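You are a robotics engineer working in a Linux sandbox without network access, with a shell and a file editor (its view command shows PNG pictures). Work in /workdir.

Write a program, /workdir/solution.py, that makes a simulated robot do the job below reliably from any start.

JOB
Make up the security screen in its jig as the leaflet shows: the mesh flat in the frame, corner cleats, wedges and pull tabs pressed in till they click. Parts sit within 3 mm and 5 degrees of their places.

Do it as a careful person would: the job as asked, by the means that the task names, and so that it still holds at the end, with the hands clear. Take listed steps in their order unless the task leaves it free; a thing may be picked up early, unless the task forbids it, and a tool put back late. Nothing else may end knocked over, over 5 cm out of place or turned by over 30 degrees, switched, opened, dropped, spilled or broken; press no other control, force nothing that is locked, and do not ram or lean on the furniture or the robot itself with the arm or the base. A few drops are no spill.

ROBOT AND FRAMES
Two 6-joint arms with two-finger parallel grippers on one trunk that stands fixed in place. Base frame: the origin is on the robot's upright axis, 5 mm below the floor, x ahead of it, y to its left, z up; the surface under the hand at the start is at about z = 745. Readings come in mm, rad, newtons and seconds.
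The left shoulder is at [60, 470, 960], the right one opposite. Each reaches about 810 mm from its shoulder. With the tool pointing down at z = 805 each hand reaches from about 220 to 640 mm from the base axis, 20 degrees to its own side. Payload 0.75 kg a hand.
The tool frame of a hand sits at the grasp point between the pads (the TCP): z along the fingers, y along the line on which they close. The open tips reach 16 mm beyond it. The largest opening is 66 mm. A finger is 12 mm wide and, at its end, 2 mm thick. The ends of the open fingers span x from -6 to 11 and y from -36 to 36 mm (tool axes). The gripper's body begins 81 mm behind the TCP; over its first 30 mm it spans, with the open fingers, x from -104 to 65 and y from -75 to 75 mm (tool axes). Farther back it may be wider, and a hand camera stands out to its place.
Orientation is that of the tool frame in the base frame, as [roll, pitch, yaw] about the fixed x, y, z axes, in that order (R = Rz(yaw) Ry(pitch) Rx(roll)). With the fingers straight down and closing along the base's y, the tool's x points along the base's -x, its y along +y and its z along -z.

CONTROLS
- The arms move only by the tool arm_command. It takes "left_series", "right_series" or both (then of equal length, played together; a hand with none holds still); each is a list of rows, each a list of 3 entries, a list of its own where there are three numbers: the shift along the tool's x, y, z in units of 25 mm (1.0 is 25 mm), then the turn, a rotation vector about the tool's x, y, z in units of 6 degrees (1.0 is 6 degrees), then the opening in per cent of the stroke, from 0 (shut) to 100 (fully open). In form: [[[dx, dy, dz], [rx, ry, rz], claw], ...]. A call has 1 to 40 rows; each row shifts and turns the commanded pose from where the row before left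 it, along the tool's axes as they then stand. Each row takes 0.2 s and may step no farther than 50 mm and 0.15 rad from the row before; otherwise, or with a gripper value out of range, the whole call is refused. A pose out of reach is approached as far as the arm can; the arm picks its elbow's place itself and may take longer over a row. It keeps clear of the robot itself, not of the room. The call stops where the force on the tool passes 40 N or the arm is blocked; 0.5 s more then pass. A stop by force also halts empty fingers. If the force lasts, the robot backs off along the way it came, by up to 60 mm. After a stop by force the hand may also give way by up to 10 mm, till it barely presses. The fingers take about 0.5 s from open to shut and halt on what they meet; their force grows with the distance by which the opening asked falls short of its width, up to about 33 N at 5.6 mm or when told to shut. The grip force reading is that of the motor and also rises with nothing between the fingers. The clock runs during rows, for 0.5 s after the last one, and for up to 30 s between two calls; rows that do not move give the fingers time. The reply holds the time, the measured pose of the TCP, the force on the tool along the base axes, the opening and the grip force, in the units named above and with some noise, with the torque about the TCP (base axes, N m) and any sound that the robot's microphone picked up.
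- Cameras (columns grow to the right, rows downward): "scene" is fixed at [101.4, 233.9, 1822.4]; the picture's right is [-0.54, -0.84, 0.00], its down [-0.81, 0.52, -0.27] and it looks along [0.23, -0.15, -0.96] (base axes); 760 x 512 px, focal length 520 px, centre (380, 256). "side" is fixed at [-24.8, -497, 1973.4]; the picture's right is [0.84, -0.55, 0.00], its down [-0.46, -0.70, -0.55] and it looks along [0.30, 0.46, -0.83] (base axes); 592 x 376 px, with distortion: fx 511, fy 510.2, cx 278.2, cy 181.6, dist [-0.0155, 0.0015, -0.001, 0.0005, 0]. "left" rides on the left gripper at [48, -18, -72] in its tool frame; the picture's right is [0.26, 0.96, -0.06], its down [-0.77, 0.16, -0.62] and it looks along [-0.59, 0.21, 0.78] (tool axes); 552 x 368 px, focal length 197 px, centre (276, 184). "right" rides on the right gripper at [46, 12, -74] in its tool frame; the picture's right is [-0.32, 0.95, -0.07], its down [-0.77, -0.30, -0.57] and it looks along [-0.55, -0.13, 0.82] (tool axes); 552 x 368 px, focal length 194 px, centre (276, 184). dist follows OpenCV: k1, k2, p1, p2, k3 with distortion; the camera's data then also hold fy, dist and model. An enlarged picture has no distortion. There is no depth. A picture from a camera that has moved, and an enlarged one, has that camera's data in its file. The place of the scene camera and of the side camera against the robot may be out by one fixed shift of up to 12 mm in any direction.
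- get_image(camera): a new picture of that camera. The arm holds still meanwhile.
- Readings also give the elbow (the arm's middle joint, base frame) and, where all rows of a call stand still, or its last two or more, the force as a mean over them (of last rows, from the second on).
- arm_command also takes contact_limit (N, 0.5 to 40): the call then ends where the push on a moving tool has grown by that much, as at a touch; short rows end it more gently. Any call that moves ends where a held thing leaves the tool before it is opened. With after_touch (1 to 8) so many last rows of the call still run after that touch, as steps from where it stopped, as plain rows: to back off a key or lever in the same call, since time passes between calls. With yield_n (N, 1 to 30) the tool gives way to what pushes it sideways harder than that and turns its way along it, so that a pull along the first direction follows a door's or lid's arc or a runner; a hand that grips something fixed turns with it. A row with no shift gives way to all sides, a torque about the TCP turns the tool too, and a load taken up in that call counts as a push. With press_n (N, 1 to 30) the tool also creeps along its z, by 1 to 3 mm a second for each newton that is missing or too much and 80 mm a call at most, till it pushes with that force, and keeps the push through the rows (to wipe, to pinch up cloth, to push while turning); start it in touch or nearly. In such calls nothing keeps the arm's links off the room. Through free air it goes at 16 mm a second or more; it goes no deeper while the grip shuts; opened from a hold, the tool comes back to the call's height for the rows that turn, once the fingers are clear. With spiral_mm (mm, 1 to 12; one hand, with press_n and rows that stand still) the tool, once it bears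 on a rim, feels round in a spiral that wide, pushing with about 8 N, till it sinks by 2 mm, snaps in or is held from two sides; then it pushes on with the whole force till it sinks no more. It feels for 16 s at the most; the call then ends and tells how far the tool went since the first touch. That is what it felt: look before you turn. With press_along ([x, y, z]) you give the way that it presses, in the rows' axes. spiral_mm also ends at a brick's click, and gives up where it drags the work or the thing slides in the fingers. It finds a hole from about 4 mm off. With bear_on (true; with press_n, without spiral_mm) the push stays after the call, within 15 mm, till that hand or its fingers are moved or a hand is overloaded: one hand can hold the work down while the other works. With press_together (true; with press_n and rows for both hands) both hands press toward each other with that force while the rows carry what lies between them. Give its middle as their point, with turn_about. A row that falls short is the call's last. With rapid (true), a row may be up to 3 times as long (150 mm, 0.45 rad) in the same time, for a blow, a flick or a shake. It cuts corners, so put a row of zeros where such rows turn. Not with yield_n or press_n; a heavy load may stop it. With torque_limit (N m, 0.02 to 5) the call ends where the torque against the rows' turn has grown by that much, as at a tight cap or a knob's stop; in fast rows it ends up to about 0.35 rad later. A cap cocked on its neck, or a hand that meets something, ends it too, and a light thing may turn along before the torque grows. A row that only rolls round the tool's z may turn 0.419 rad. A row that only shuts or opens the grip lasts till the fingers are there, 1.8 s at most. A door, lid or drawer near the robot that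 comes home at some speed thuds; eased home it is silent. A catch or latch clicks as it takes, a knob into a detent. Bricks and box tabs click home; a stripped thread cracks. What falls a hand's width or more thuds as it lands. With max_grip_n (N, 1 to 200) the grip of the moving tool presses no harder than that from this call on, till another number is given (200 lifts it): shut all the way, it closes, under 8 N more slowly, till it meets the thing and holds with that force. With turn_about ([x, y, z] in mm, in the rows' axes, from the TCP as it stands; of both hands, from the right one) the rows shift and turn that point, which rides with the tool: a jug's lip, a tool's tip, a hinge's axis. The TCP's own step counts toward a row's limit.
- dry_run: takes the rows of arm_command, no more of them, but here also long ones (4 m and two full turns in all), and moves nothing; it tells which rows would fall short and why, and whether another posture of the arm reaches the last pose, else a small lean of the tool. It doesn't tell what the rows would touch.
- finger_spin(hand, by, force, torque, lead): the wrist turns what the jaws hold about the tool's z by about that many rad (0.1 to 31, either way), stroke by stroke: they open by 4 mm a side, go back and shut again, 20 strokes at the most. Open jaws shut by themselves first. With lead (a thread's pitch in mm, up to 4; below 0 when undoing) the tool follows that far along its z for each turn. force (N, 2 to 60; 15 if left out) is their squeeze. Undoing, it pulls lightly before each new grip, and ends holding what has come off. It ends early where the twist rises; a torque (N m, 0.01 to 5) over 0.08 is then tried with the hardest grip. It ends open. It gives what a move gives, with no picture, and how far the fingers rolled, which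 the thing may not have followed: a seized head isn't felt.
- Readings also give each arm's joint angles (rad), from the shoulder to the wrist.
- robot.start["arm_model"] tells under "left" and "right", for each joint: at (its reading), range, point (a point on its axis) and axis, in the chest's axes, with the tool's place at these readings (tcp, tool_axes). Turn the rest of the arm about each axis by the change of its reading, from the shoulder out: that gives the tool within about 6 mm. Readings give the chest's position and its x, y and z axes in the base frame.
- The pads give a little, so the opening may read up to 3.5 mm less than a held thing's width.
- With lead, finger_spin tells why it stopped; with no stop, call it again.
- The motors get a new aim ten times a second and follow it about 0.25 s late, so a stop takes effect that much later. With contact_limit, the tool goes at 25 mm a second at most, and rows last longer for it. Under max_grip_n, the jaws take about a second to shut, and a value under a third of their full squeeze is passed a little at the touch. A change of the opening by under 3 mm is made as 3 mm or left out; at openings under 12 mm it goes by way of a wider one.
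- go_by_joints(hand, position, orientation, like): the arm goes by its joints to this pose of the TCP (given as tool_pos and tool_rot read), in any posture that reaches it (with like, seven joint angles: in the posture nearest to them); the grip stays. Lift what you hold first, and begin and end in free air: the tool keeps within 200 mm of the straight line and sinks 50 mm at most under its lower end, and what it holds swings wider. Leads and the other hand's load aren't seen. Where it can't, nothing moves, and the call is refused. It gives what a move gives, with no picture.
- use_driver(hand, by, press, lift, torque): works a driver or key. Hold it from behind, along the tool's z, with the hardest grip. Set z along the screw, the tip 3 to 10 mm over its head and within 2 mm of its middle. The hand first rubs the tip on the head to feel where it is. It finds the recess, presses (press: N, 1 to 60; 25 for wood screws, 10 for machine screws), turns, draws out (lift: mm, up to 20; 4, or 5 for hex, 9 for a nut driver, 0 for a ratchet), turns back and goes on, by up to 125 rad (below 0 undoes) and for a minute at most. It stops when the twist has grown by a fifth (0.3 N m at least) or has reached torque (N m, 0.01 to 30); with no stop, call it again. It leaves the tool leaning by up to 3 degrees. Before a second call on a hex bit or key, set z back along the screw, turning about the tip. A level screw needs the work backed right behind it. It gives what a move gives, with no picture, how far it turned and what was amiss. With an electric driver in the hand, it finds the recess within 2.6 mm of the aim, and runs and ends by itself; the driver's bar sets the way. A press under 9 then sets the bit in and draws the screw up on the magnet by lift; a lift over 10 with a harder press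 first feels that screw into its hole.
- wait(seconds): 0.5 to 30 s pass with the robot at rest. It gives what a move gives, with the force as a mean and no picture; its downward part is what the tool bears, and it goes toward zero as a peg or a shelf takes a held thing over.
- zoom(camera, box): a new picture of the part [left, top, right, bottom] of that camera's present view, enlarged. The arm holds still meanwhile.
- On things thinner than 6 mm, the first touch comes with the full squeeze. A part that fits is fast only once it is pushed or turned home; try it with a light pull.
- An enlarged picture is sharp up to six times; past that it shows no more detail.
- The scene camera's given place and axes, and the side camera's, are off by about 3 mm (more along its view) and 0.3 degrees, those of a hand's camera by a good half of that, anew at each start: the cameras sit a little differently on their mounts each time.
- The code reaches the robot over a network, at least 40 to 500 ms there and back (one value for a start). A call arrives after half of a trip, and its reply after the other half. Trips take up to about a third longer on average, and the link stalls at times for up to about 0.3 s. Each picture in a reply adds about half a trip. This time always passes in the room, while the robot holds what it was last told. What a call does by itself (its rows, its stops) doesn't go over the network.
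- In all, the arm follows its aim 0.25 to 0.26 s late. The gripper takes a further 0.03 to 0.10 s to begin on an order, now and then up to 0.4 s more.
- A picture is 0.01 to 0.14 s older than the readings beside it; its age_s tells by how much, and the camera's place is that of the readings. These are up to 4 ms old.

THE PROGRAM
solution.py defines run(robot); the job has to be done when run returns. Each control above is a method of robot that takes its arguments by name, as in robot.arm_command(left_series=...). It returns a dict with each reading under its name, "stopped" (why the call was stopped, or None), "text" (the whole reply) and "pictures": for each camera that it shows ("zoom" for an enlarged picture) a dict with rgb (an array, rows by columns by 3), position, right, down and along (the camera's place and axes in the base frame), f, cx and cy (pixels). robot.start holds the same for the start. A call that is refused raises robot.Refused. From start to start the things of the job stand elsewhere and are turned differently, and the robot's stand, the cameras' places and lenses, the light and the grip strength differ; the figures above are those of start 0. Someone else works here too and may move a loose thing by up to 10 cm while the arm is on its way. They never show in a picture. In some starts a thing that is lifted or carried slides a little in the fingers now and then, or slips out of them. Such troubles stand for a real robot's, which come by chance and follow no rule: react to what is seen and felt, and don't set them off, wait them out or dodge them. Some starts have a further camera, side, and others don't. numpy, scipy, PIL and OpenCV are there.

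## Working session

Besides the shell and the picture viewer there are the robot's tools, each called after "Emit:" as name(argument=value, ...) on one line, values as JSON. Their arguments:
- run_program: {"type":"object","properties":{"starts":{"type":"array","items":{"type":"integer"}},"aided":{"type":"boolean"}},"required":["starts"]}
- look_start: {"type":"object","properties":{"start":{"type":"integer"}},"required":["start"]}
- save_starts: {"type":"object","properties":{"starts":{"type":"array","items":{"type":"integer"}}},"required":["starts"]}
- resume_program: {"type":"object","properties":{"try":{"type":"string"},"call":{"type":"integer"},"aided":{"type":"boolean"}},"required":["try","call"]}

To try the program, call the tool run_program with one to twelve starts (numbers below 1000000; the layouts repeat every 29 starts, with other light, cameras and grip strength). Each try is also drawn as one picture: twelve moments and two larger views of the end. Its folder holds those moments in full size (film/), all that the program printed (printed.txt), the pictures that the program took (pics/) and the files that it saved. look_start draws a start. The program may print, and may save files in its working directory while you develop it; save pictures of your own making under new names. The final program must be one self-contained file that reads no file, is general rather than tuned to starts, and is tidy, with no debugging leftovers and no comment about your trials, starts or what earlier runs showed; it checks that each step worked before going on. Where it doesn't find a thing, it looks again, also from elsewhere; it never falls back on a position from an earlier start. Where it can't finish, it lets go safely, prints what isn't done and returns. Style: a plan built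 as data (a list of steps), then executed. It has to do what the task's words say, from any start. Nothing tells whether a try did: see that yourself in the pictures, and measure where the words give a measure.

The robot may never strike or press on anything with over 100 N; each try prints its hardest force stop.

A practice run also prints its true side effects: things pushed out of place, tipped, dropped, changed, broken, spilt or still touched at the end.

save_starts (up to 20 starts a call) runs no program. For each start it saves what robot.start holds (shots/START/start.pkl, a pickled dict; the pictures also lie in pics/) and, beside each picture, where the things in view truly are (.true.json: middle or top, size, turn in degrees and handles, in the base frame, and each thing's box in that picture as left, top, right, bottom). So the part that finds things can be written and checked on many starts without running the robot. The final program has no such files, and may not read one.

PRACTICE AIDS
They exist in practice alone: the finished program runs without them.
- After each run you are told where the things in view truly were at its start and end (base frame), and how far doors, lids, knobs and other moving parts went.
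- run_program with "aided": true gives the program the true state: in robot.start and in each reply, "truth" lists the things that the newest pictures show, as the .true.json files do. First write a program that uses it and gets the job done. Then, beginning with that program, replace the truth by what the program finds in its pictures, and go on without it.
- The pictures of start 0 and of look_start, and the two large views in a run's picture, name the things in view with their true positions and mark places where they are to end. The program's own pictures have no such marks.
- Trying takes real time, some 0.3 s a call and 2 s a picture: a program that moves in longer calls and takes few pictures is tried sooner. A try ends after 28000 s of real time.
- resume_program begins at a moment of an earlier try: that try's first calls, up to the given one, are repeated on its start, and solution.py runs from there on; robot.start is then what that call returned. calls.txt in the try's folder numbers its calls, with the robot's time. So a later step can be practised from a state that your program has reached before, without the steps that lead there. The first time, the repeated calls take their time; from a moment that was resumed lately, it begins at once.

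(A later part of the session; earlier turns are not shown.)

```bash
cd /workdir && cat src/h_work.py
```

```text
# ---------------------------------------------------------------- the work

PADS = np.array([(x, y, 15.0) for x in (-25, 30) for y in (-15, 15)])
MOST_ROUNDS, MOST_KNOCKS, MOST_SEARCHES = 16, 4, 4
LIGHT_PUSH, FIRM_PUSH = 6.0, 30.0


def nearest_alike(thing, seat):
    return min(alike(thing.kind, seat), key=lambda pose: stride(pose, thing.pose))


def misfit(thing, seat):
    """How far the thing's corners are from their places at most: sideways, and in height."""
    gaps = apart(thing.pose, nearest_alike(thing, seat), thing.kind.shape.corners)
    return gaps[:2].max(), gaps[2]


class Fitter:
    """Carries out the steps of the plan with whichever arm suits."""

    def __init__(self, robot):
        self.bench, self.arms = Bench(robot), [Arm(robot, side) for side in SHOULDERS]
        self.parked, self.calibrated = set(), set()
        self.step = self.move = None
        self.shunned = []
        self.margins = itertools.cycle((0, 7, -7))  # Jagged edges can look like wires, but not at every enlargement.

    # ---- getting about

    def park(self, arm):
        if arm not in self.parked:
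            way = np.sign(SHOULDERS[arm.side][1])
            pose = shift(190, way * 660, 1030) @ turn(way * 0.9 * Z) @ DOWN
            arm.anchor()
            arm.follow(*route(arm, pose, self.bench.bodies(arm.load)))
            self.parked.add(arm)

    def clear_view(self):
        for arm in self.arms:
            self.park(arm)

    def travel(self, arm, pose):
        for other in self.arms:
            if other is not arm:
                self.park(other)
        arm.adrift |= arm in self.parked  # A stop of the other arm resets this one's command as well.
        self.parked.discard(arm)
        arm.arrive(pose, route(arm, pose, self.bench.bodies(arm.load)))

    def nearest_arm(self, point):
        return min(self.arms, key=lambda arm: np.linalg.norm(point - SHOULDERS[arm.side]) + 60 * (arm in self.parked))

    # ---- looking

    def survey(self):
        self.clear_view()
        if 'jig' not in self.bench.fixtures:
            self.bench.find_jig()
        self.bench.survey()

    def surroundings(self, arm, *but):
        if arm.load:
            arm.load.pose = arm.pose @ arm.load_in_tool
        return [arm.fingers, *self.bench.bodies(*but)]

    def look(self, arm):
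        """A picture from the hand, placed by the jig and the parts that are known to sit in it."""
        view, bench = arm.picture(), self.bench
        if np.linalg.norm((arm.pose - bench.jig)[:2, 3]) < 240:
            seated = [thing for thing in bench.things if thing.seated and thing.kind.name != 'mesh']
            landmarks = [bench.fixtures['jig'], *(thing.body for thing in seated)]
            others = [body for body in self.surroundings(arm, *seated) if body is not landmarks[0]]
            arm.calibration.learn(view, arm.camera, arm.pose[:3, 3], landmarks, others, least=0.4)
        return view

    def calibrate(self, arm):
        """Looks at the jig in several postures of the wrist."""
        if arm in self.calibrated:
            return
        x, y = self.bench.jig[:2, 3] - SHOULDERS[arm.side][:2]
        toward = shift(*SHOULDERS[arm.side][:2], self.bench.jig[2, 3]) @ turn(np.arctan2(y, x) * Z)
        near = min(np.hypot(x, y) - 60, 540)
        arm.opening = Arm.STROKE
        postures = ((-60, 0, 110, 20, 0, 0), (0, 50, 85, 25, 15, 60), (-20, -50, 80, 5, -15, -60),
                    (20, 0, 75, 30, -15, 10), (0, 0, 75, 0, 10, 120))
        for out, aside, up, lean, roll, spin in postures:
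            self.travel(arm, toward @ shift(near + out, aside, up) @ turn(DEG * np.array([roll, -lean, 0]))
                        @ turn(spin * DEG * Z) @ DOWN)
            arm.learn_fingers(self.look(arm))
        self.calibrated.add(arm)

    def refind(self, arm, thing):
        """Finds a loose thing with the hand's camera."""
        view = self.bench.prepared(self.look(arm), thing.kind, thing.middle)
        found = arm.calibration.learn(view, arm.camera, thing.middle, [thing.body], self.surroundings(arm, thing),
                                      thing.doubt, 0.35)
        if not found:
            raise Lost(thing, 'is not where it was')
        thing.pose = found.motion @ thing.pose

    def inspect(self, arm, thing):
        """Goes to look at a thing from above."""
        self.calibrate(arm)
        arm.opening = Arm.STROKE
        self.travel(arm, viewpoint(arm, thing.middle, 60))
        self.refind(arm, thing)

    def search(self, kind):
        """The loose parts of a kind; if the scene camera has found none, the hands look for one."""
        bench = self.bench
        spots = [thing.middle for thing in bench.lost[-1:] + bench.of_kind('board')] + [bench.jig[:3, 3]]
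        spots += [(x, y) for y in (500, 300, 100, -100, -300, -480) for x in (330, 540)]
        for x, y, *_ in spots:
            point = np.array([x, y, TABLE_HEIGHT])
            arm = self.nearest_arm(point)
            if not bench.loose(kind.name) and hand_fits(viewpoint(arm, point, 140), 0, bench.bodies()):
                self.calibrate(arm)
                arm.opening = 0
                self.travel(arm, viewpoint(arm, point, 140))
                bench.find(Plan(self.look(arm)), kind, [])
        if not bench.loose(kind.name):
            bench.vain_searches[kind.name] += 1
            raise Trouble(f'no {kind.name} is to be found')
        return bench.loose(kind.name)

    def watch_load(self, arm, play=1.0, roll=0.4):
        """Finds where the load sits in the fingers: about where it did, or slid some way along the pads."""
        view, thing = self.look(arm), arm.load
        sights = [(view, self.surroundings(arm, thing))]
        little = doubt_of(play * np.array([0.3, 0.1, 0.3]), (roll, 0.5 * play, 0.15 * play), arm.pose)
        guesses = [(thing.pose, little, 7), (thing.pose, little + doubt_of((4, 0, 3), (1, 8, 0), arm.pose), 0)]
        thing.pose = best_guess(sights, thing.kind.shape, apply(arm.pose, TIP - 4 * Z), guesses)[0]
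        arm.load_in_tool = inv(arm.pose) @ thing.pose

    def review(self, arm, thing, seat):
        """Finds a part that has been put in: in its seat, unless the picture speaks against that."""
        guesses = [(nearest_alike(thing, seat), doubt_of(0.7, (0.5, 0.2, 0.2), seat), 11),
                   (thing.pose, doubt_of(2.0, (2.5, 1.5, 1.5), seat), 0)]
        sights = [(self.look(arm), self.surroundings(arm, thing))]
        thing.pose, share = best_guess(sights, thing.kind.shape, thing.middle, guesses)
        if share < 0.35:
            raise Lost(thing, 'is not where it was put')

    def watch_sheet(self, thing):
        self.clear_view()
        pose = self.bench.mesh_on_frame(next(self.margins))
        if pose is None:
            raise Lost(thing, 'is not to be seen on the frame')
        thing.pose = pose

    # ---- handling

    def pick(self, move):
        _, arm, thing, grip, *_ = move
        self.calibrate(arm)
        arm.opening = grip.opening
        self.travel(arm, shift((grip.depth + 28) * Z) @ thing.pose @ grip.pose)
        for _ in range(2):
            self.refind(arm, thing)
            arm.settle(shift((grip.depth + 5) * Z) @ thing.pose @ grip.pose, PADS, (1.2, 1.2, 2.0))
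        arm.sink((arm.tip - apply(thing.pose @ grip.pose, TIP))[2])
        arm.grip(0)
        if not -3.5 < arm.width - grip.width < 3:
            self.shunned.append(grip.pose)
            raise Lost(thing, 'was missed by the fingers')
        offset = twist_between(inv(grip.pose), inv(arm.pose) @ thing.pose, TIP) * (1, 0, 1, 1, 1, 0)
        arm.load, arm.load_in_tool, arm.load_width = thing, twisted(inv(grip.pose), offset, TIP), arm.width
        arm.glide(35 * Z, 9.0)
        self.watch_load(arm, 4.0, 2 + np.arccos(min(np.abs(grip.pose[:3, 1]).max(), 1)) / DEG / 2)

    def bring(self, move, height, slack=1.0):
        """Holds the load at this height exactly above its goal."""
        _, arm, thing, *_ = move
        self.travel(arm, shift((height + 18) * Z) @ attitude(move) @ inv(arm.load_in_tool))
        self.watch_load(arm)
        for attempt in range(8):
            place, tolerance = shift(height * Z) @ attitude(move), slack * 1.12 ** attempt * np.array([0.5, 0.5, 1.4])
            arm.settle(place @ inv(arm.load_in_tool), apply(arm.load_in_tool, thing.kind.shape.corners), tolerance)
            self.watch_load(arm)
            if (apart(thing.pose, place, thing.kind.shape.corners) < 1.5 * tolerance).all():
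                return
        raise Trouble(f'the {thing.kind.name} does not come to rest above its place')

    def lower(self, move, beyond=0.0):
        """Lowers the load till it is at its goal where the fingers hold it."""
        arm = move.arm
        arm.sink((arm.tip - apply(move.goal @ inv(arm.load_in_tool), TIP))[2] + beyond)

    def release(self, arm):
        arm.load.pose, arm.load = arm.pose @ arm.load_in_tool, None
        arm.grip(arm.width + RELEASE_ROOM + 1)
        arm.glide(30 * Z, 8.0)

    def set_down(self, move):
        _, arm, thing, _, goal, _ = move
        shape = thing.kind.shape
        self.bring(move, 6.0, 3.0)
        self.lower(move, 0.8)
        self.release(arm)
        face = min(thing.kind.faces, key=lambda face: np.linalg.norm((face - goal)[2, :3]))
        floor = corners_of(Body(shape, goal))[:, 2].min()
        thing.pose = lying(shape, face, *thing.middle[:2], heading(thing.pose), floor)
        thing.doubt = doubt_of((2.5, 2.5, 0.7), (2, 1, 3), turn(heading(thing.pose) * Z))

    def touch(self, arm, thing, grip):
        """Sets the fingertips down on the thing; gives how much higher than expected they met it."""
        self.calibrate(arm)
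        arm.opening, pose = grip.opening, thing.pose @ grip.pose
        self.travel(arm, shift(25 * Z) @ pose)
        self.look(arm)
        arm.settle(shift(8 * Z) @ pose, PADS, (1.2, 1.2, 2.0))
        arm.sink((arm.tip - apply(pose, TIP))[2] + 2.5)
        return (arm.tip - apply(pose, TIP))[2]

    # ---- the manners of a move

    def relay(self, move):
        self.pick(move)
        self.set_down(move)

    def haul(self, move):
        _, arm, thing, grip, goal, _ = move
        self.touch(arm, thing, grip)
        start = arm.pose
        arm.drag(goal @ inv(thing.pose) @ start, LIGHT_PUSH)
        twist = twist_between(start, arm.pose, apply(start, TIP)) * (1, 1, 0, 0, 0, 1)
        thing.pose, way = twisted(thing.pose, twist, apply(start, TIP)), np.linalg.norm(twist[:3])
        thing.doubt = doubt_of((1.5 + way / 8, 1.5 + way / 8, 0.7), (1, 1, 1 + way / 12))
        arm.glide(30 * Z, 8.0)

    def seat(self, move):
        _, arm, thing, grip, goal, _ = move
        self.pick(move)
        move = move._replace(goal=goal @ shift(-self.step.outward * Y))
        for _ in range(4):
            self.bring(move, self.step.height)
            clicks = arm.clicks
            self.lower(move)
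            arm.press(LIGHT_PUSH)
            self.watch_load(arm, 2.0, 2.0)
            sunk = (thing.middle - apply(goal, thing.kind.shape.middle))[2] < 4.5
            if arm.clicks > clicks or sunk or arm.tip[2] < apply(goal @ grip.pose, TIP)[2]:
                break
            arm.glide(15 * Z)
        else:
            raise Trouble(f'the {thing.kind.name} does not go in')
        thing.clicked = self.step.clicks and (arm.clicks > clicks or arm.press(FIRM_PUSH))
        self.release(arm)
        thing.doubt = doubt_of(1.5, (2, 1.5, 1.5), thing.pose)
        if not thing.clicked:
            self.review(arm, thing, goal)

    def spread(self, move):
        """Takes the mesh by its faces and lays it on the frame, far edge first."""
        _, arm, thing, grip, goal, _ = move
        self.inspect(arm, thing)
        thing.doubt, arm.opening = doubt_of(1.0, 0.7), grip.opening
        outside, under, *tilting = sheet_path(thing.body, grip, False)
        self.travel(arm, outside)
        arm.settle(outside, PADS, (2.0, 2.0, 2.0))
        self.look(arm)
        arm.glide((under - arm.pose)[:3, 3])
        in_tool = inv(grip.pose) @ shift((apply(under, TIP) - arm.tip) * (1, 1, 0) @ thing.pose[:3, :3])
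        arm.grip(GAPES[0])
        arm.sweep(tilting, GAPES[1:])
        arm.grip(0)
        arm.load, arm.load_in_tool, arm.load_width = thing, in_tool, grip.width
        arm.glide(35 * Z, 9.0)
        self.look(arm)
        outside, *tilting = sheet_path(Body(thing.kind.shape, goal), grip._replace(pose=inv(arm.load_in_tool)), True)
        self.travel(arm, shift(25 * Z) @ tilting[-1])
        self.look(arm)
        arm.settle(shift(15 * Z) @ tilting[-1], apply(arm.load_in_tool, thing.kind.shape.corners), (1.5, 1.5, 3.0))
        arm.glide((tilting[-1] - arm.pose)[2, 3] * Z)
        arm.load = None
        arm.grip(GAPES[-1])
        arm.sweep(tilting[-2::-1], GAPES[-2::-1])
        self.look(arm)
        arm.glide((outside - tilting[0])[:3, 3])
        arm.glide(30 * Z, 8.0)
        thing.pose, thing.doubt = shift(1.3 * Z) @ goal, doubt_of((5, 5, 1), (1, 1, 3))

    # ---- finishing a part that has been put in

    def press_home(self, thing, seat):
        """Presses on the part where it stands highest, till it sits; tells whether it does."""
        spots = top_spots(thing.kind)
        for attempt in range(4):
            aside, high = misfit(thing, seat)
            if thing.clicked or aside < 2.5 and high < 2.5 and (attempt == 3 or not self.step.clicks):
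                return True
            if attempt == 3 or aside > 4 or high > 6:
                break
            weighted = [(*spot, cost - apply(thing.pose, spot)[2] / 2) for *spot, cost in spots]
            hold = next(holds(self.arms, [thing.pose], touches(weighted), self.bench.bodies(thing)), None)
            if not hold:
                break
            self.touch(hold.arm, thing, hold.grip)
            thing.clicked = hold.arm.press(FIRM_PUSH + 3 * attempt if self.step.clicks else 2 * LIGHT_PUSH)
            hold.arm.glide(30 * Z, 8.0)
            pressed = apply(hold.grip.pose, TIP)
            spots = [(*spot, cost + 3 * (np.linalg.norm(spot - pressed) < 10)) for *spot, cost in spots]
            if not thing.clicked:
                self.review(hold.arm, thing, seat)
        return False

    def ease_in(self, thing, seat):
        """Slides the mesh on the frame till it drops into its recess; tells whether it has."""
        if not self.bench.on_jig(thing.middle):
            return False
        fits = 0
        for _ in range(8):
            # A mesh that is caught on the rim by a hair seems to fit, too; a further push takes it in.
            self.watch_sheet(thing)
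            goal = nearest_alike(thing, seat)
            fits = (fits + 1) * (misfit(thing, goal)[0] < 1.4)
            if fits == 2:
                return True
            way = np.clip((inv(thing.pose) @ goal)[:3, 3], -0.5, 0.5) * (2, 2, 0)
            spots = [(*spot, cost - spot @ way / 60) for *spot, cost in top_spots(thing.kind)]
            hold = next(holds(self.arms, [thing.pose], touches(spots, 45), self.bench.bodies(thing)), None)
            if not hold:
                break
            twist = twist_between(thing.pose, goal @ shift(1.5 * way)) * (1, 1, 0, 0, 0, 1)
            self.haul(Move(0, hold.arm, thing, hold.grip, twisted(thing.pose, twist), 'haul'))
        raise Trouble('the mesh does not drop into its recess')

    # ---- the steps

    def advance(self):
        """Does the next thing that the step needs; tells whether the step is done."""
        bench, step = self.bench, self.step
        seat = bench.jig @ shift((bench.scale - 1) * step.place[:3, 3]) @ step.place
        things = self.search(bench.kinds[step.kind])
        things = [thing for thing in things if bench.on_jig(thing.middle)] or things
        for thing in things:
            if step.finish(self, thing, seat):
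                thing.pose, thing.seated = nearest_alike(thing, seat), True
                return True
        self.move = step.choose(bench, self.arms, things, seat, self.shunned)
        if not self.move:
            self.inspect(self.nearest_arm(things[0].middle), things[0])
            raise Trouble(f'no hand can take the {step.kind} as it lies')
        if self.move.manner == 'haul':
            self.inspect(self.move.arm, self.move.thing)
        getattr(self, self.move.manner)(self.move)
        return False

    def free_hands(self):
        """Lays down what the hands hold, and lifts them clear."""
        for arm in set(self.arms) - self.parked:
            with contextlib.suppress(Trouble):
                if arm.load:
                    arm.glide(20 * Z)
                    self.set_down(put_aside(self.bench, self.move))
            if arm.load:
                corners = corners_of(Body(arm.load.kind.shape, arm.pose @ arm.load_in_tool))
                arm.sink(max((corners[:, 2] - self.bench.floor_under(corners, arm.load)).min(), 1))
                self.release(arm)
            else:
                arm.grip(arm.width + 12)
                arm.glide(30 * Z, 8.0)

    def carry_out(self, step):
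        """Works at the step till it has been checked as done; after trouble, it begins again with a new look."""
        self.step, self.shunned = step, []
        troubled, stale = False, not any(thing.seated for thing in self.bench.of_kind(step.kind))
        for _ in range(MOST_ROUNDS):
            try:
                if troubled:
                    self.free_hands()
                if troubled or stale:
                    self.survey()
                troubled = stale = False
                if self.advance():
                    return
            except Trouble as trouble:
                print(f'{step.title}: {trouble}')
                troubled = True
                if isinstance(trouble, Lost):
                    self.bench.lose(trouble.thing)
                elif self.move:
                    self.shunned.append(self.move.grip.pose)
            if sum(arm.knocks for arm in self.arms) >= MOST_KNOCKS:
                raise Trouble('the arms keep meeting something')
            if self.bench.vain_searches[step.kind] >= MOST_SEARCHES:
                break
        raise Trouble('it has not worked after many attempts')


# ---------------------------------------------------------------- the plan

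# place: in the jig's frame; the part is lined up at this height above it, and this far outward, before it goes in.
Step = namedtuple('Step', 'title kind place clicks choose finish height outward',
                  defaults=(False, part_move, Fitter.press_home, 13.0, 0.0))
NEAR, RIGHT, FAR, LEFT = range(4)


def frame_side(side, inward=0.0, up=0.0, along=0.0):
    """A pose on one side of the frame, in the jig's frame."""
    half, reach = (FRAME_LONG, FRAME_SHORT)[::SIDES[side % 2]]
    return turn(side * np.pi / 2 * Z) @ shift(along * half, inward - reach, up)


PLAN = [
    Step('far long bar', 'long bar', frame_side(FAR)),
    Step('near long bar', 'long bar', frame_side(NEAR)),
    Step('left short bar', 'short bar', frame_side(LEFT), height=19.0, outward=1.2),
    Step('right short bar', 'short bar', frame_side(RIGHT), height=19.0, outward=1.2),
    Step('far left cleat', 'cleat', frame_side(LEFT, 0, 6.2, -1), clicks=True),
    Step('far right cleat', 'cleat', frame_side(FAR, 0, 6.2, -1), clicks=True),
    Step('near right cleat', 'cleat', frame_side(RIGHT, 0, 6.2, -1), clicks=True),
    Step('near left cleat', 'cleat', frame_side(NEAR, 0, 6.2, -1), clicks=True),
    Step('mesh', 'mesh', shift(BAR_LEDGE * Z), choose=sheet_move, finish=Fitter.ease_in),
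    Step('far long wedge', 'long wedge', frame_side(FAR, 24.1, 7), clicks=True),
    Step('near long wedge', 'long wedge', frame_side(NEAR, 24.1, 7), clicks=True),
    Step('right short wedge', 'short wedge', frame_side(RIGHT, 24.1, 7), clicks=True),
    Step('left short wedge', 'short wedge', frame_side(LEFT, 24.1, 7), clicks=True),
    Step('left pull tab', 'tab', frame_side(LEFT, 8.6, 6.2), clicks=True, height=20.0),
    Step('right pull tab', 'tab', frame_side(RIGHT, 8.6, 6.2), clicks=True, height=20.0),
]


def run(robot):
    fitter, done = Fitter(robot), 0
    try:
        for step in PLAN:
            fitter.carry_out(step)
            done += 1
    except (Trouble, robot.Refused) as trouble:
        print(f'Giving up: {trouble}.')
    with contextlib.suppress(Trouble, robot.Refused):
        fitter.free_hands()
        fitter.clear_view()
    print('Not done: ' + ', '.join(step.title for step in PLAN[done:]) if PLAN[done:] else 'The screen is made up.')
```

```bash
cd /workdir && cat dev/env.py dev/dbg.py dev/rec.py; for f in tools/build.py tools/ed.py tools/low.py tools/show.py tools/pics.py tools/rep.py tools/tr.py tools/common.py; do echo "## $f"; cat $f; done; ls; ls tries 2>/dev/null | tail -30
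```

```text
import sys,glob,pickle,time,os
os.environ.setdefault('OMP_NUM_THREADS','1');os.environ.setdefault('OPENBLAS_NUM_THREADS','1')
sys.path.insert(0,'/workdir/tools')
from common import loadpic,log8,S8,truth,Image
for f in sorted(glob.glob('/workdir/src/*.py')): exec(compile(open(f).read(),f,'exec'))
np.set_printoptions(linewidth=200,suppress=True,precision=2)
def overlay(view,bodies,others=(),g=0.7,im=None,col=(0,255,255)):
    if im is None: im=np.ascontiguousarray((255*(view.rgb/255.)**g).astype('uint8'))
    e=visible_edges(view,bodies,list(others))
    if len(e.points)==0: return im
    pl,ev=edge_peaks(view,e,3,2); ok=((abs(pl)<1.2*e.blur[:,None])&(ev>.3)).any(1)
    for u,o in zip(view.project(e.points)[0],ok): cv2.circle(im,(int(u[0]*16),int(u[1]*16)),12,col if o else (255,0,0),-1,cv2.LINE_AA,4)
    return im
def sheet(ims,cols=3,w=480,out='/tmp/a.png'):
    h=int(w*ims[0].shape[0]/ims[0].shape[1]); ims=[cv2.resize(i,(w,h),interpolation=cv2.INTER_AREA) for i in ims]
    while len(ims)%cols: ims.append(ims[0]*0)
    Image.fromarray(np.vstack([np.hstack(ims[k:k+cols]) for k in range(0,len(ims),cols)])).save(out)
def label(im,t): cv2.putText(im,t,(4,16),0,.55,(0,0,0),3);cv2.putText(im,t,(4,16),0,.55,(255,255,0),1); return im
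def readpose(s,h):
    T=shift(np.array(s[h+'_tool_pos'],float));T[:3,:3]=Rotation.from_euler('xyz',s[h+'_tool_rot']).as_matrix();return T
class FakeScene:
    def __init__(s,i):
        L=log8(i); s.L=L
        s.full=[l for l in L if l[0]=='pic' and l[2]=='full'][0]; s.truth=pickle.load(open('/workdir/dev/truth%d.pkl'%i,'rb')); s.full=s.full[4]
        T=[l[1]['rgb'].astype('f4') for l in L if l[0]=='tile']; F=cv2.resize(s.full['rgb'].astype('f4'),(2280,1536))
        for k in range(9):
            r=F[k//3*512:][:512,k%3*760:][:,:760]; T[k]=T[k]*np.median((r+1)/(T[k]+1))
        s.big=np.vstack([np.hstack(T[k:k+3]) for k in(0,3,6)]); s.n=0
    def get_image(s,camera): return {'pictures':{'scene':s.full}}
    def zoom(s,camera,box):
        s.n+=1; l,t,r,b=box; k=760/(r-l); p=dict(s.full); p.update(f=p['f']*k,cx=(p['cx']-l)*k,cy=(p['cy']-t)*k)
        M=np.array([[3/k,0,3*l+1.5/k-.5],[0,3/k,3*t+1.5/k-.5]])
        p['rgb']=np.clip(cv2.warpAffine(s.big,M,(760,512),flags=cv2.WARP_INVERSE_MAP|cv2.INTER_CUBIC),0,255).astype('u1')
        return {'pictures':{'zoom':p}}
def loadbench(i):
    s,F,T=pickle.load(open('/workdir/dev/bench/bench%d.pkl'%i,'rb')); b=Bench(None); b.scale=s; b.kinds=part_kinds(s)
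    b.fixtures.update({k:Body({'jig':Shape(jig_solids(),s),'leaflet':Shape(leaflet_solids()),'rest':Shape(rest_solids())}[k],v) for k,v in F.items() if k in('jig','leaflet','rest')})
    b.things=[Thing(b.kinds[n],p,doubt_of(1,1)) for n,p in T if abs(p[1,3])<590 or p[1,3]>0]; b.footprints=np.vstack([apply(p,s.corners) for s,p in [b.fixtures['jig']]+[t.body for t in b.things]]); return b
def topmap(b,extra=(),k=0.36):
    im=np.full((int(760*k),int(1400*k),3),235,'u1'); P=lambda p:np.c_[(700-p[:,1])*k,(900-p[:,0])*k].round().astype('i4')
    for s in SHOULDERS.values():
        for r in (590,700): cv2.circle(im,tuple(int(v) for v in P(s[None])[0]),int(r*k),(150,150,255),1,cv2.LINE_AA)
    for shape,pose in sorted([*b.bodies(),*extra],key=lambda o:o.pose[2,3]):
        cv2.fillConvexPoly(im,cv2.convexHull(P(apply(pose,shape.corners))),[int(c*.85) for c in shape.colours[0]],cv2.LINE_AA)
    return im
def loadlog(r): return pickle.load(open('/workdir/runs/%s/log.pkl'%r,'rb'))
def logpic(L,n):
    c=[l for l in L if l[0]=='call' and l[1]==n][0]; p=dict(list(c[4]['pictures'].values())[0]); p['rgb']=cv2.imdecode(p['rgb'],1); return p
def picnums(L,a,b): return [l[1] for l in L if l[0]=='call' and a<=l[1]<=b and l[2] in('get_image','zoom') and isinstance(l[4],dict)]
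def bright(p,g=.7): return np.ascontiguousarray((255*(p['rgb']/255.)**g).astype('u1'))
class Replay:
    def __init__(s,r):
        s.L=loadlog(r); s.S=[l[1] for l in s.L if l[0]=='shapes'][0]; s.cache={}; s.M=[]; n=0
        for l in s.L:
            if l[0]=='call': n=l[1]
            if l[0]=='match': s.M.append((n,l))
    def shape(s,k):
        if k not in s.cache: s.cache[k]=Shape([Solid(*x) for x in s.S[k][0]],s.S[k][1])
        return s.cache[k]
    def B(s,bs): return [Body(s.shape(k),p.astype(float)) for k,p in bs]
    def args(s,l):
        sights,bodies,pivot,doubt=l[5]; out=[]
        for n,w,pose,o in sights:
            v=View(logpic(s.L,n),pose); out.append((v.woven(w[0]) if w else v,s.B(o)))
        return out,s.B(bodies),pivot,doubt
    def pick(s,who,a=0,b=1e9): return [(n,l) for n,l in s.M if a<=n<=b and re.search(who,l[1])]
    def draw(s,n,l,again=False,k=0,filt=False):
        sights,bodies,pivot,doubt=s.args(l)
        if again: m=match(sights,bodies,pivot,doubt); M,sh=m.motion,m.share
        else: M,sh=twisted(np.eye(4),l[4],pivot),l[2]
        v,o=sights[k]
        return label(overlay(v,[Body(b.shape,M@b.pose) for b in bodies],o,im=np.ascontiguousarray((v.smooth*1.5).clip(0,255).astype('u1')) if filt else None),'%d %s %.2f'%(n,l[1],sh))
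class Dummy: pass
def state_at(r,n,L=None):
    """Fitter as saved at the last step end before call n."""
    L=L or loadlog(r); k=0; blob=None
    for l in L:
        if l[0]=='call': k=l[1]
        if l[0]=='state' and k<=n: blob=l[1]
    rb=Dummy(); rb.start=dict([l[1] for l in L if l[0]=='start'][0]); rb.start['pictures']={k:{**p,'rgb':cv2.imdecode(p['rgb'],1)} for k,p in rb.start['pictures'].items()}
    f=Fitter(rb); src=open('/workdir/dev/dbg.py').read(); exec(src[src.index('def load_state'):src.index('RESUME=')],globals()); load_state(f,blob); return f
def scenes(L): return [l[1] for l in L if l[0]=='call' and l[2]=='get_image' and l[3]['camera']=='scene']
import pickle,os
np.set_printoptions(linewidth=200,suppress=True,precision=1)
def note(*a): LOG.append(('note',' '.join(str(x) for x in a)))
def tw(a,b,about=None):
    t=twist_between(a,b,about); return np.r_[t[:3],t[3:]/DEG]
_arr=Arm.arrive
def arrive(s,pose,*a,**k):
    _arr(s,pose,*a,**k); LOG.append(('move','arrive %s lag %s'%(tw(pose,s.pose),((joints_of(s.side,s.aim)-s.joints)*1000).round().astype(int))))
Arm.arrive=arrive
_gl=Arm.glide
def glide(s,step,*a,**k):
    p=shift(step)@s.pose; r=_gl(s,step,*a,**k); LOG.append(('move','glide %s err %s'%(step,tw(p,s.pose)))); return r
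Arm.glide=glide
def save_state(f):
    b=f.bench
    A=[({k:v for k,v in vars(a).items() if k not in('robot','calibration','load')},vars(a.calibration),a in f.parked,a in f.calibrated) for a in f.arms]
    T=[{**vars(t),'kind':t.kind.name} for t in b.things]
    LOG.append(('state',pickle.dumps((A,T,b.footprints,b.scale,{k:v.pose for k,v in b.fixtures.items()}))))
def load_state(f,blob):
    A,T,fp,s,F=pickle.loads(blob)
    b=f.bench; b.footprints=fp; b.scale=s; b.kinds=part_kinds(s)
    b.fixtures.update({k:Body({'jig':Shape(jig_solids(),s),'leaflet':Shape(leaflet_solids()),'rest':Shape(rest_solids())}[k],v) for k,v in F.items() if k in('jig','leaflet','rest')})
    b.things=[]
    for d in T:
        t=Thing(None,None,None); vars(t).update(d); t.kind=b.kinds[t.kind]; b.things.append(t)
    for a,(v,c,p,k) in zip(f.arms,A):
        vars(a).update(v); vars(a.calibration).update(c)
        if p: f.parked.add(a)
        if k: f.calibrated.add(a)
RESUME=[]; LAST=99
_co=Fitter.carry_out; _init=Fitter.__init__
def init(f,robot):
    _init(f,robot); f.skip=0
    if robot.start['time']>1:
        for run_ in RESUME:
            t=None
            for l in pickle.load(open('/workdir/runs/%s/log.pkl'%run_,'rb')):
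                if l[0]=='call' and isinstance(l[4],dict): t,n=l[4].get('time'),l[1]
                if l[0]=='state' and t and abs(t-robot.start['time'])<.15 and not f.skip: load_state(f,l[1]); f.skip=sum(t.seated for t in f.bench.things); robot.n=n
        assert f.skip,'no state'
def carry_out(f,step):
    k=[s.title for s in PLAN].index(step.title)
    if k<f.skip or k>LAST: return
    note('STEP',k,step.title); _co(f,step); save_state(f)
Fitter.carry_out=carry_out; Fitter.__init__=init
def logged(cls,name,fmt):
    old=getattr(cls,name)
    def new(s,*a,**k):
        try: r=old(s,*a,**k)
        except Trouble as e: note('  !',name,e); raise
        note('  ',name,fmt(s,r,*a)); return r
    setattr(cls,name,new)
def seat_of(f): return f.bench.jig@shift((f.bench.scale-1)*f.step.place[:3,3])@f.step.place
def off(f,t):
    g=nearest_alike(t,seat_of(f)); return tw(np.eye(4),inv(g)@t.pose,t.kind.shape.middle)
def gtxt(m): return '%s cost %.1f at %s z %s'%(m.arm.side,m.cost,apply(m.grip.pose,TIP),np.degrees(np.arcsin(m.grip.pose[:2,2])).round())
for n in ('seat','spread'): logged(Fitter,n,lambda f,r,m:'%s off %s click %s'%(gtxt(m),off(f,m.thing),m.thing.clicked))
for n in ('relay','haul'): logged(Fitter,n,lambda f,r,m:'%s to %s'%(gtxt(m),m.thing.middle))
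logged(Fitter,'pick',lambda f,r,m:'w %.1f in hand %s'%(m.arm.width,tw(np.eye(4),m.grip.pose@m.arm.load_in_tool,apply(m.grip.pose,TIP))))
logged(Fitter,'touch',lambda f,r,*a:'%.1f'%r)
logged(Fitter,'lower',lambda f,r,m,*a:'%s'%tw(np.eye(4),inv(m.goal)@m.arm.pose@m.arm.load_in_tool,m.thing.kind.shape.middle))
logged(Fitter,'inspect',lambda f,r,a,t:'%s'%off(f,t))
logged(Fitter,'watch_sheet',lambda f,r,t:'%s %s'%(off(f,t),np.array(misfit(t,seat_of(f)))))
logged(Fitter,'survey',lambda f,r:' '.join('%s%s%s'%(''.join(w[0] for w in t.kind.name.split()),t.middle.round().astype(int),'' if t.pose[2,2]>.95 else '/%d'%np.degrees(np.arccos(t.pose[2,2]))) for t in f.bench.things if not t.seated and t.kind.name==f.step.kind))
logged(Arm,'press',lambda a,r,F:'%s %s'%(F,r))
import pickle,traceback,time
CAP=1400
_run=run; _match=match; LOG=[]
SHAPES={}; LASTPIC=[0]; _vi=View.__init__; _wo=View.woven
def vinit(s,*a,**k): _vi(s,*a,**k); s.n=LASTPIC[0]; s.wov=None
def woven(s,*a): v=_wo(s,*a); v.wov=a; return v
View.__init__=vinit; View.woven=woven; _si=Shape.__init__
def sinit(s,solids,scale=1.0): _si(s,solids,scale); s.key=len(SHAPES); SHAPES[s.key]=([tuple(x) for x in solids],scale)
Shape.__init__=sinit; LOG.append(('shapes',SHAPES))
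def match(sights,bodies,pivot,doubt):
    m=_match(sights,bodies,pivot,doubt); t=twist_between(np.eye(4),m.motion,pivot); B=lambda bs:[(b.shape.key,b.pose.astype('f4')) for b in bs]
    who=[f.name for f in traceback.extract_stack()[:-1] if f.name not in('new','<genexpr>')]
    LOG.append(('match','.'.join(who[-2:]),m.share,m.count,t,([(v.n,v.wov,v.pose.copy(),B(o)) for v,o in sights],B(bodies),np.array(pivot),doubt.copy()),m.score)); return m
class Rec:
    def __init__(s,r): s.r=r; s.start=r.start; s.Refused=r.Refused; s.n=0; LOG.append(('start',s.strip(r.start)))
    def strip(s,r):
        d=dict(r)
        if d.get('pictures'): d['pictures']={k:{a:(cv2.imencode('.png',np.asarray(b))[1] if a=='rgb' else b) for a,b in p.items()} for k,p in d['pictures'].items()}
        return d
    def __getattr__(s,name):
        def call(**k):
            if s.n>CAP: raise SystemExit('call cap')
            s.n+=1; LASTPIC[0]=s.n; who=[f.name for f in traceback.extract_stack()[-7:-1]]
            try: r=getattr(s.r,name)(**k)
            except s.r.Refused as e: LOG.append(('call',s.n,name,k,str(e),who)); raise
            LOG.append(('call',s.n,name,k,s.strip(r),who)); return r
        return call
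def run(robot):
    try: _run(Rec(robot))
    finally: pickle.dump(LOG,open('log.pkl','wb'))
## tools/build.py
import sys,glob
src=''.join(open(f).read() for f in sorted(glob.glob('/workdir/src/*.py')))
for f in sys.argv[1:]: src+='\n\n'+open(f).read()
compile(src,'solution.py','exec'); open('/workdir/solution.py','w').write(src); print(len(src.splitlines()),'lines')
## tools/ed.py
def sub(f,a,b):
    f='/workdir/src/'+f if '/' not in f else f
    s=open(f).read(); assert s.count(a)==1,(f,s.count(a),a); open(f,'w').write(s.replace(a,b))
def between(f,a,b,new):
    f='/workdir/src/'+f if '/' not in f else f
    s=open(f).read(); assert s.count(a)==1,(f,s.count(a),a); i=s.index(a); j=s.index(b,i+1) if b else len(s); open(f,'w').write(s[:i]+new+s[j:])
## tools/low.py
import pickle,sys,glob,re
for r in sorted(glob.glob('/workdir/runs/%s_start*'%sys.argv[1]),key=lambda s:int(s.split('start')[-1])):
    out=''; n=0
    for l in pickle.load(open(r+'/log.pkl','rb')):
        if l[0]=='call': n=l[1]
        if l[0]!='note': continue
        t=l[1].split()
        if t[0]=='STEP': out+=' %s@%d:'%(t[1],n)
        elif t[0]=='lower':
            v=[float(x) for x in re.findall(r'-?[\d.]+',l[1])]; out+='v' if v[2]<4.5 else '(%.0f,%.0f,%.0f)'%tuple(v[:3])
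        elif t[0]=='press' and (t[2]=='True' or float(t[1])>7): out+='*' if t[2]=='True' else 'o'
        elif t[0]=='!' and t[1] in('seat','relay','haul','spread','inspect','watch_sheet'): out+='!'+('S' if 'slipped' in l[1] else 'M' if 'missed' in l[1] else 'L' if 'where it was' in l[1] and 'sent' not in l[1] else 'K' if 'stopped' in l[1] or 'sent' in l[1] else '')
        else: out+={'pick':'p','relay':'_','haul':'~','touch':'t'}.get(t[0],'')
    print(r.split('start')[-1]+':',out[:int(sys.argv[2]) if len(sys.argv)>2 else 420].replace('-0,','0,').replace('t~','~'),n)
## tools/show.py
import pickle,sys,numpy as np,glob
np.set_printoptions(linewidth=200,suppress=True,precision=1)
L=pickle.load(open(glob.glob('/workdir/runs/%s*/log.pkl'%sys.argv[1])[0] if '_' not in sys.argv[1] else '/workdir/runs/%s/log.pkl'%sys.argv[1],'rb')); a,b=(int(x) for x in (sys.argv[2:4] or (0,99999))); n=0; mode=sys.argv[4] if len(sys.argv)>4 else 'nm'
for l in L:
    if l[0]=='call': n=l[1]
    if not a<=n<=b: continue
    if l[0]=='note' and 'n' in mode or l[0]=='move' and 'v' in mode: print(n,l[1])
    if l[0]=='state' and 's' in mode: print(n,'state')
    if l[0]=='match' and 'm' in mode: print(n,'  ',l[1],'%.2f/%d'%l[2:4],np.r_[l[4][:3],np.degrees(l[4][3:])])
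    if l[0]=='call':
        r=l[4]
        if isinstance(r,str): print(n,'REFUSED',l[2],r); continue
        extra=[t for t in r['text'].split('\n') if not t.startswith(('left_','right_','chest','time','stops so far','left joints allow','right joints allow'))] if l[2] in('arm_command','go_by_joints') else []
        if extra or r.get('stopped'): print(n,l[2],r.get('stopped'),extra)
        if 'c' in mode and l[2]=='arm_command':
            h='left' if 'left_series' in l[3] else 'right'; print(n,'.'.join(l[5][-4:-1]),h[0],len(l[3][h+'_series']),r['time'],r[h+'_tool_pos'],'F',r[h+'_force'],'w',r[h+'_grip_width'])
## tools/pics.py
exec(open('/workdir/dev/env.py').read())
L=loadlog(sys.argv[1]); N=[n for a in sys.argv[2].split(',') for n in picnums(L,int(a.split('-')[0]),int(a.split('-')[-1]))]
cols=int(sys.argv[3]) if len(sys.argv)>3 else 3
sheet([label(bright(logpic(L,n)),str(n)) for n in N],cols,min(552,1500//cols))
## tools/rep.py
exec(open('/workdir/dev/env.py').read())
# usage: rep.py filter run:calls ...   (flag r: match again)
ims=[]; again='r' in sys.argv
for a in sys.argv[2:]:
    if ':' not in a: continue
    R=Replay(a.split(':')[0].replace('s','_start'))
    for c in a.split(':')[1].split(','):
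        seen=set()
        for n,l in R.pick(sys.argv[1],int(c.split('-')[0]),int(c.split('-')[-1])):
            if n not in seen or 'a' in sys.argv: ims+=[R.draw(n,l,again,k) for k in range(len(l[5][0]))]
            seen.add(n)
cols=2 if len(ims) in(1,2,4) else 3 if len(ims)<=9 else 4
sheet(ims[:16],cols,min(552,1400//cols))
## tools/tr.py
import pickle,sys,re
L=pickle.load(open('/workdir/runs/%s/log.pkl'%sys.argv[1].replace('s','_start'),'rb')); a,b=int(sys.argv[2]),int(sys.argv[3]); seen=set()
for l in L:
    if l[0]=='call' and a<=l[1]<=b and isinstance(l[4],dict):
        new=[t for t in ('%s y%d t%d %s'%(' '.join('%d'%c for c in t['centre']),t['yaw'],t['tilt'],'-'.join('%d'%z for z in t['foot_top_z'])) for t in l[4].get('truth',[]) if re.search(sys.argv[4],t['name'])) if t not in seen]
        seen|=set(new)
        if new: print(l[1],' | '.join(new))
## tools/common.py
import pickle,json,glob,os
import numpy as np, cv2
from PIL import Image
def loadpic(path):
    p=json.load(open(path.replace('.png','.json')))
    for k in ('position','right','down','along'): p[k]=np.array(p[k],float)
    p['rgb']=np.array(Image.open(path).convert('RGB'))
    return p
def truth(i):
    T={}
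    for f in glob.glob(f'/workdir/shots/{i}/pics/*.true.json'):
        for t in json.load(open(f))['things']:
            T[(t['name'],tuple(t['centre']))]=t
    return [T[k] for k in sorted(T)]
def proj(p,X):
    d=np.asarray(X,float)-p['position']
    z=d@p['along']
    return np.stack([p['cx']+p['f']*(d@p['right'])/z,p['cy']+p['f']*(d@p['down'])/z],-1)
def topview(p,z,x0,x1,y0,y1,res):
    xs=np.arange(x1,x0,-res);ys=np.arange(y1,y0,-res)
    X,Y=np.meshgrid(xs,ys,indexing='ij')
    uv=proj(p,np.stack([X,Y,np.full_like(X,z,dtype=float)],-1)).astype(np.float32)-0.5
    return cv2.remap(p['rgb'],uv[...,0],uv[...,1],cv2.INTER_LINEAR)
S8=[0,1,3,4,5,7,8,9,10,11,12,14]
def log8(i): return pickle.load(open(f'/workdir/runs/008_start{i}/log.pkl','rb'))
dev
pics
runs
shots
solution.py
src
start0
tools
```

```bash
cd /workdir; ls runs | tail -30; du -sh runs; df -h /workdir | tail -1; cat dev/t_like.py dev/t_like2.py dev/t_survey.py dev/t_plan.py; python3 tools/low.py 019 700
```

```text
013_start0
014_start0
014_start1
015_start0
016_start0
016_start3
016_start9
017_start0
017_start9
018_start0
018_start11
018_start12
018_start14
018_start4
018_start5
018_start7
018_start9
019_start0
019_start1
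019_start10
019_start12
019_start13
019_start2
019_start3
019_start5
019_start6
019_start8
020_start0
020_start1
020_start13
5.9G	runs
/dev/vda        252G  7.6G   74G  10% /
exec(open('/workdir/dev/env.py').read())
NAMES={'long bar':'long frame bar','short bar':'short frame bar','long wedge':'long mesh wedge','short wedge':'short mesh wedge','cleat':'corner cleat','tab':'pull tab'}
rows=[]
for r in sys.argv[2:]:
    R=Replay(r); f=state_at(r,9999,R.L); K=f.bench.kinds; TR={l[1]:l[4].get('truth',[]) for l in R.L if l[0]=='call' and l[2]=='zoom' and isinstance(l[4],dict)}
    out=[]; seen=set(); cache={}
    for n,l in R.pick('examine'):
        if n not in TR: continue
        sh=R.shape(l[5][1][0][0]); kind=[k for k in K.values() if np.allclose(k.shape.high,sh.high)][0]
        if kind.name not in NAMES: continue
        key=(kind.name,tuple((l[5][1][0][1][:3].ravel()/np.tile([.2,.2,.2,8],3)).round()),round(l[2],1))
        if key in seen or l[2]<.3: continue
        seen.add(key)
        if n not in cache: cache={n:View(logpic(R.L,n))}
        pose=twisted(np.eye(4),l[4],l[5][2])@l[5][1][0][1].astype(float); body=Body(sh,pose)
        out.append(dict(run=r,n=n,kind=kind.name,share=l[2],count=l[3],score=l[6],like=likeness(cache[n],body,R.B(l[5][0][0][3]),TABLE_HEIGHT),mid=apply(pose,sh.middle),yaw=heading(pose)/DEG,tilt=np.degrees(np.arccos(np.clip(pose[2,2],-1,1))),T=[t for t in TR[n] if t['name']==NAMES[kind.name]]))
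    D=[o['mid']-min((t['centre'] for t in o['T']),key=lambda c:np.linalg.norm(o['mid']-c)) for o in out if o['T'] and o['like']>.6]
    off=np.median([d for d in D if np.linalg.norm(d)<30],0)
    for o in out:
        near=[t for t in o['T'] if np.linalg.norm((o['mid']-off-t['centre'])[:2])<(14 if o['kind']=='cleat' else 8)]
        o['cls']='phantom' if not near else 'true' if abs(near[0]['tilt']-o['tilt'])<20 else 'face'
    rows+=out
pickle.dump(rows,open(sys.argv[1],'wb'))
import pickle,numpy as np,collections
np.set_printoptions(precision=2,suppress=True,linewidth=200)
rows=pickle.load(open('/tmp/l1.pkl','rb'))+pickle.load(open('/tmp/l2.pkl','rb'))
G=collections.defaultdict(list)
for o in rows: G[o['run'],o['n']].append(o)
for name,key in(('score',lambda o:o['score']),('like',lambda o:o['like']),('both',lambda o:o['like']+.5*o['share'])):
    print(name,collections.Counter((max(g,key=key)['kind']) for g in G.values() if max(g,key=key)['cls']=='face' and any(o['cls']=='true' for o in g)))
B=[max(g,key=key) for g in G.values()]
for k in sorted({o['kind'] for o in B}):
    for q in('share','like'):
        t=np.sort([o[q] for o in B if o['kind']==k and o['cls']=='true']); p=np.sort([o[q] for o in B if o['kind']==k and o['cls']=='phantom'])
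        print(k,q,len(t),'true low',t[:5],'med %.2f'%np.median(t),len(p),'phantom high',p[-6:])
exec(open('/workdir/dev/env.py').read())
NAME={'board':'wedge board','mesh':'steel mesh sheet','long bar':'long frame bar','short bar':'short frame bar','long wedge':'long mesh wedge','short wedge':'short mesh wedge','cleat':'corner cleat','tab':'pull tab'}
for i in map(int,sys.argv[1:]):
    r=FakeScene(i); b=Bench(r); t0=time.time(); b.find_jig(); t1=time.time(); b.survey()
    print('start',i,'t %.1f %.1f'%(t1-t0,time.time()-t1),'n',len(b.things),'zooms',r.n,flush=True)
    E=[]
    for th in b.things:
        t=min([t for t in r.truth if t['name']==NAME[th.kind.name]],key=lambda t:np.linalg.norm(th.middle-t['centre']))
        E.append((th,t,th.middle-t['centre']))
    m=np.median([e[2] for e in E],0)
    for th,t,e in E:
        tilt=np.degrees(np.arccos(th.pose[2,2])); dy=np.degrees(np.arctan2(th.pose[1,0],th.pose[0,0]))-t['yaw']-90*(th.kind.name=='cleat'); per=180 if th.kind.symmetric else 360; dy=(dy+per/2)%per-per/2
        if np.linalg.norm((e-m)[:2])>7 or abs((e-m)[2])>3.5 or abs(dy)>3 or abs(tilt-t['tilt'])>6: print('   BAD',th.kind.name,t['centre'],e-m,round(dy),round(tilt),t['tilt'])
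    pickle.dump((b.scale,{k:v.pose for k,v in b.fixtures.items()},[(t.kind.name,t.pose) for t in b.things]),open('/workdir/dev/bench/bench%d.pkl'%i,'wb'))
exec(open('/workdir/dev/env.py').read())
class R: pass
for i in map(int,sys.argv[1:]):
    b=loadbench(i); r=R(); r.start=pickle.load(open('/workdir/shots/%d/start.pkl'%i,'rb')); f=Fitter(r); f.bench=b; out=[]; t0=time.time()
    for st in PLAN:
        kind=st.kind; seat=b.jig@shift((b.scale-1)*st.place[:3,3])@st.place; T=[t for t in b.of_kind(kind) if not t.seated]; txt=''.join(w[0] for w in kind.split()).upper()+':'
        for hop in range(6):
            if not T: break
            mv=st.choose(b,f.arms,[t for t in T if b.on_jig(t.middle)] or T,seat,[])
            if not mv: txt+='XXX'; T[0].pose=seat; T[0].seated=True; break
            txt+=mv.arm.side[0]+{'haul':'~','relay':'^' if b.on_jig(Thing(mv.thing.kind,mv.goal,0).middle) else '_'}.get(mv.manner,'')+('%.0f'%mv.cost if mv.cost>2.5 and mv.manner in('seat','spread') else ''); mv.thing.pose=mv.goal
            if mv.manner=='spread': txt+=str(apply(inv(seat)@mv.goal@mv.grip.pose,TIP)[:2].round())+str(np.degrees(np.arctan2(*(mv.goal@mv.grip.pose)[1::-1,2])).round())+'y%+d s%d'%(round((mv.goal@mv.grip.pose)[2,1]),round(mv.grip.steeper/DEG))
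            if mv.manner in('seat','spread'): mv.thing.seated=True; break
            face=min(mv.thing.kind.faces,key=lambda face:np.linalg.norm((face-mv.goal)[2,:3]))
            mv.thing.pose=lying(mv.thing.kind.shape,face,*mv.thing.middle[:2],heading(mv.goal),corners_of(mv.thing.body)[:,2].min())
        out.append(txt)
    print(i,' '.join(out),'%.0fs'%(time.time()-t0),flush=True)
0:  0@0:pv 1@70:pv 2@93:pv 3@120:pv 4@142:pvot* 5@185:pvot* 6@226:pv* 7@253:p(1,1,6)* 8@279:~~~ 9@362:pv_pvo!Lpv_p(-1,0,16)!Kvp!Kvp!Kv 702
1:  0@0:pv 1@65:p!Spv 2@106:pv 3@133:pv_pvpvpvpvpvp(1,2,5)pvpvpvpvpvpvpvpvpv 532
2:  0@0:!Lpv 1@70:pv 2@95:pv 3@132:pv 4@178:pv* 5@209:pvot* 6@260:pv* 7@298:pv* 8@326: 439
3:  0@0:pv 1@57:pv 2@79:pv 3@112:pv 4@144:pv* 5@183:p(3,-2,8)(2,-1,8)(0,-1,6)ot* 6@272:pvot* 7@317:pvot* 8@359:~ 9@407:pv* 10@437:pv* 11@461:pv* 12@492:pv_pv* 13@534:p(2,-1,8)(1,0,6)* 14@575:p(4,-3,7)v* 618
5:  0@0:pv_pv 1@114:pv_pv 2@172:pv 3@211:pv_pv 4@256:p(-2,-1,7)(0,-1,6)ototot* 5@356:p(1,-2,7)v* 6@407:pvot* 7@464:pv* 8@501:~~ 9@562:pv* 10@606:pv* 11@631:pv* 12@659:pvo!L!Lp!S!M!L!M!M!L!M!K!M 1068
6:  0@0:pv 1@83:pv 2@111:!Mp!Sp!K!M!Lp(-1,1,6)p(-2,1,5)p(-2,1,5)p(-3,1,5) 765
8:  0@0:pv 1@96:pv 2@124:pv 3@176:pv_pv 4@232:pv* 5@288:p(2,-2,7)(0,-1,6)(1,-1,6)(1,-2,7)!vp(0,-4,6)(4,-4,9)(0,-3,6)ot* 6@478:pvot* 7@522:pv* 8@554:~~ 9@638:pv_pvot* 10@712:pv* 11@738:pv_!Mpv_!Mpv* 12@879:p(2,4,5)_p(-3,0,13)(-2,1,12)(-1,0,13)(-1,1,13)!v!M!L!M!M!M!M!M!M!M!Mpv_!M!M 1456
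10:  0@0:pv_pv 1@106:pv 2@147:!Lpv 3@187:~pv_pv 4@244:p(-1,2,13)(-1,0,9)(-1,1,9)(-1,0,8)!vpvot* 5@368:pv* 6@397:pvot* 7@435:p(1,3,6)v* 8@477:~~~~~~~~~~~~~~~~~~~~~~~~~~~~~~~~~~~~~~~~~~~~~~~~~~~~~~~~~~~~~~~~~~~~~~~~~~~~~~~~~~~~~~~~~~~~~~~~~~~~ 2201
12:  0@0:pv 1@63:pv 2@95:pv 3@128:pv_pv 4@198:pvot* 5@255:p(0,-1,6)* 6@293:pv* 7@325:pv* 8@362:~~~ 9@434:pv* 10@478:!Mpv_!M!Mpv_p(4,-2,11)(4,-4,11)(2,-3,11)(4,-5,11)!v!M~~~!L 884
13:  0@0:pv 1@83:pv 2@108:pv 3@163:pv_pv 4@220:pvot* 5@280:p(-1,-1,6)(1,0,7)(1,-1,7)(2,-3,9)!vpv* 6@421:pvot* 7@466:pvot* 8@506:~~~~ 9@616:pv* 10@669:pv* 11@693:pv* 12@736:!K!K!K!L!K 830
```

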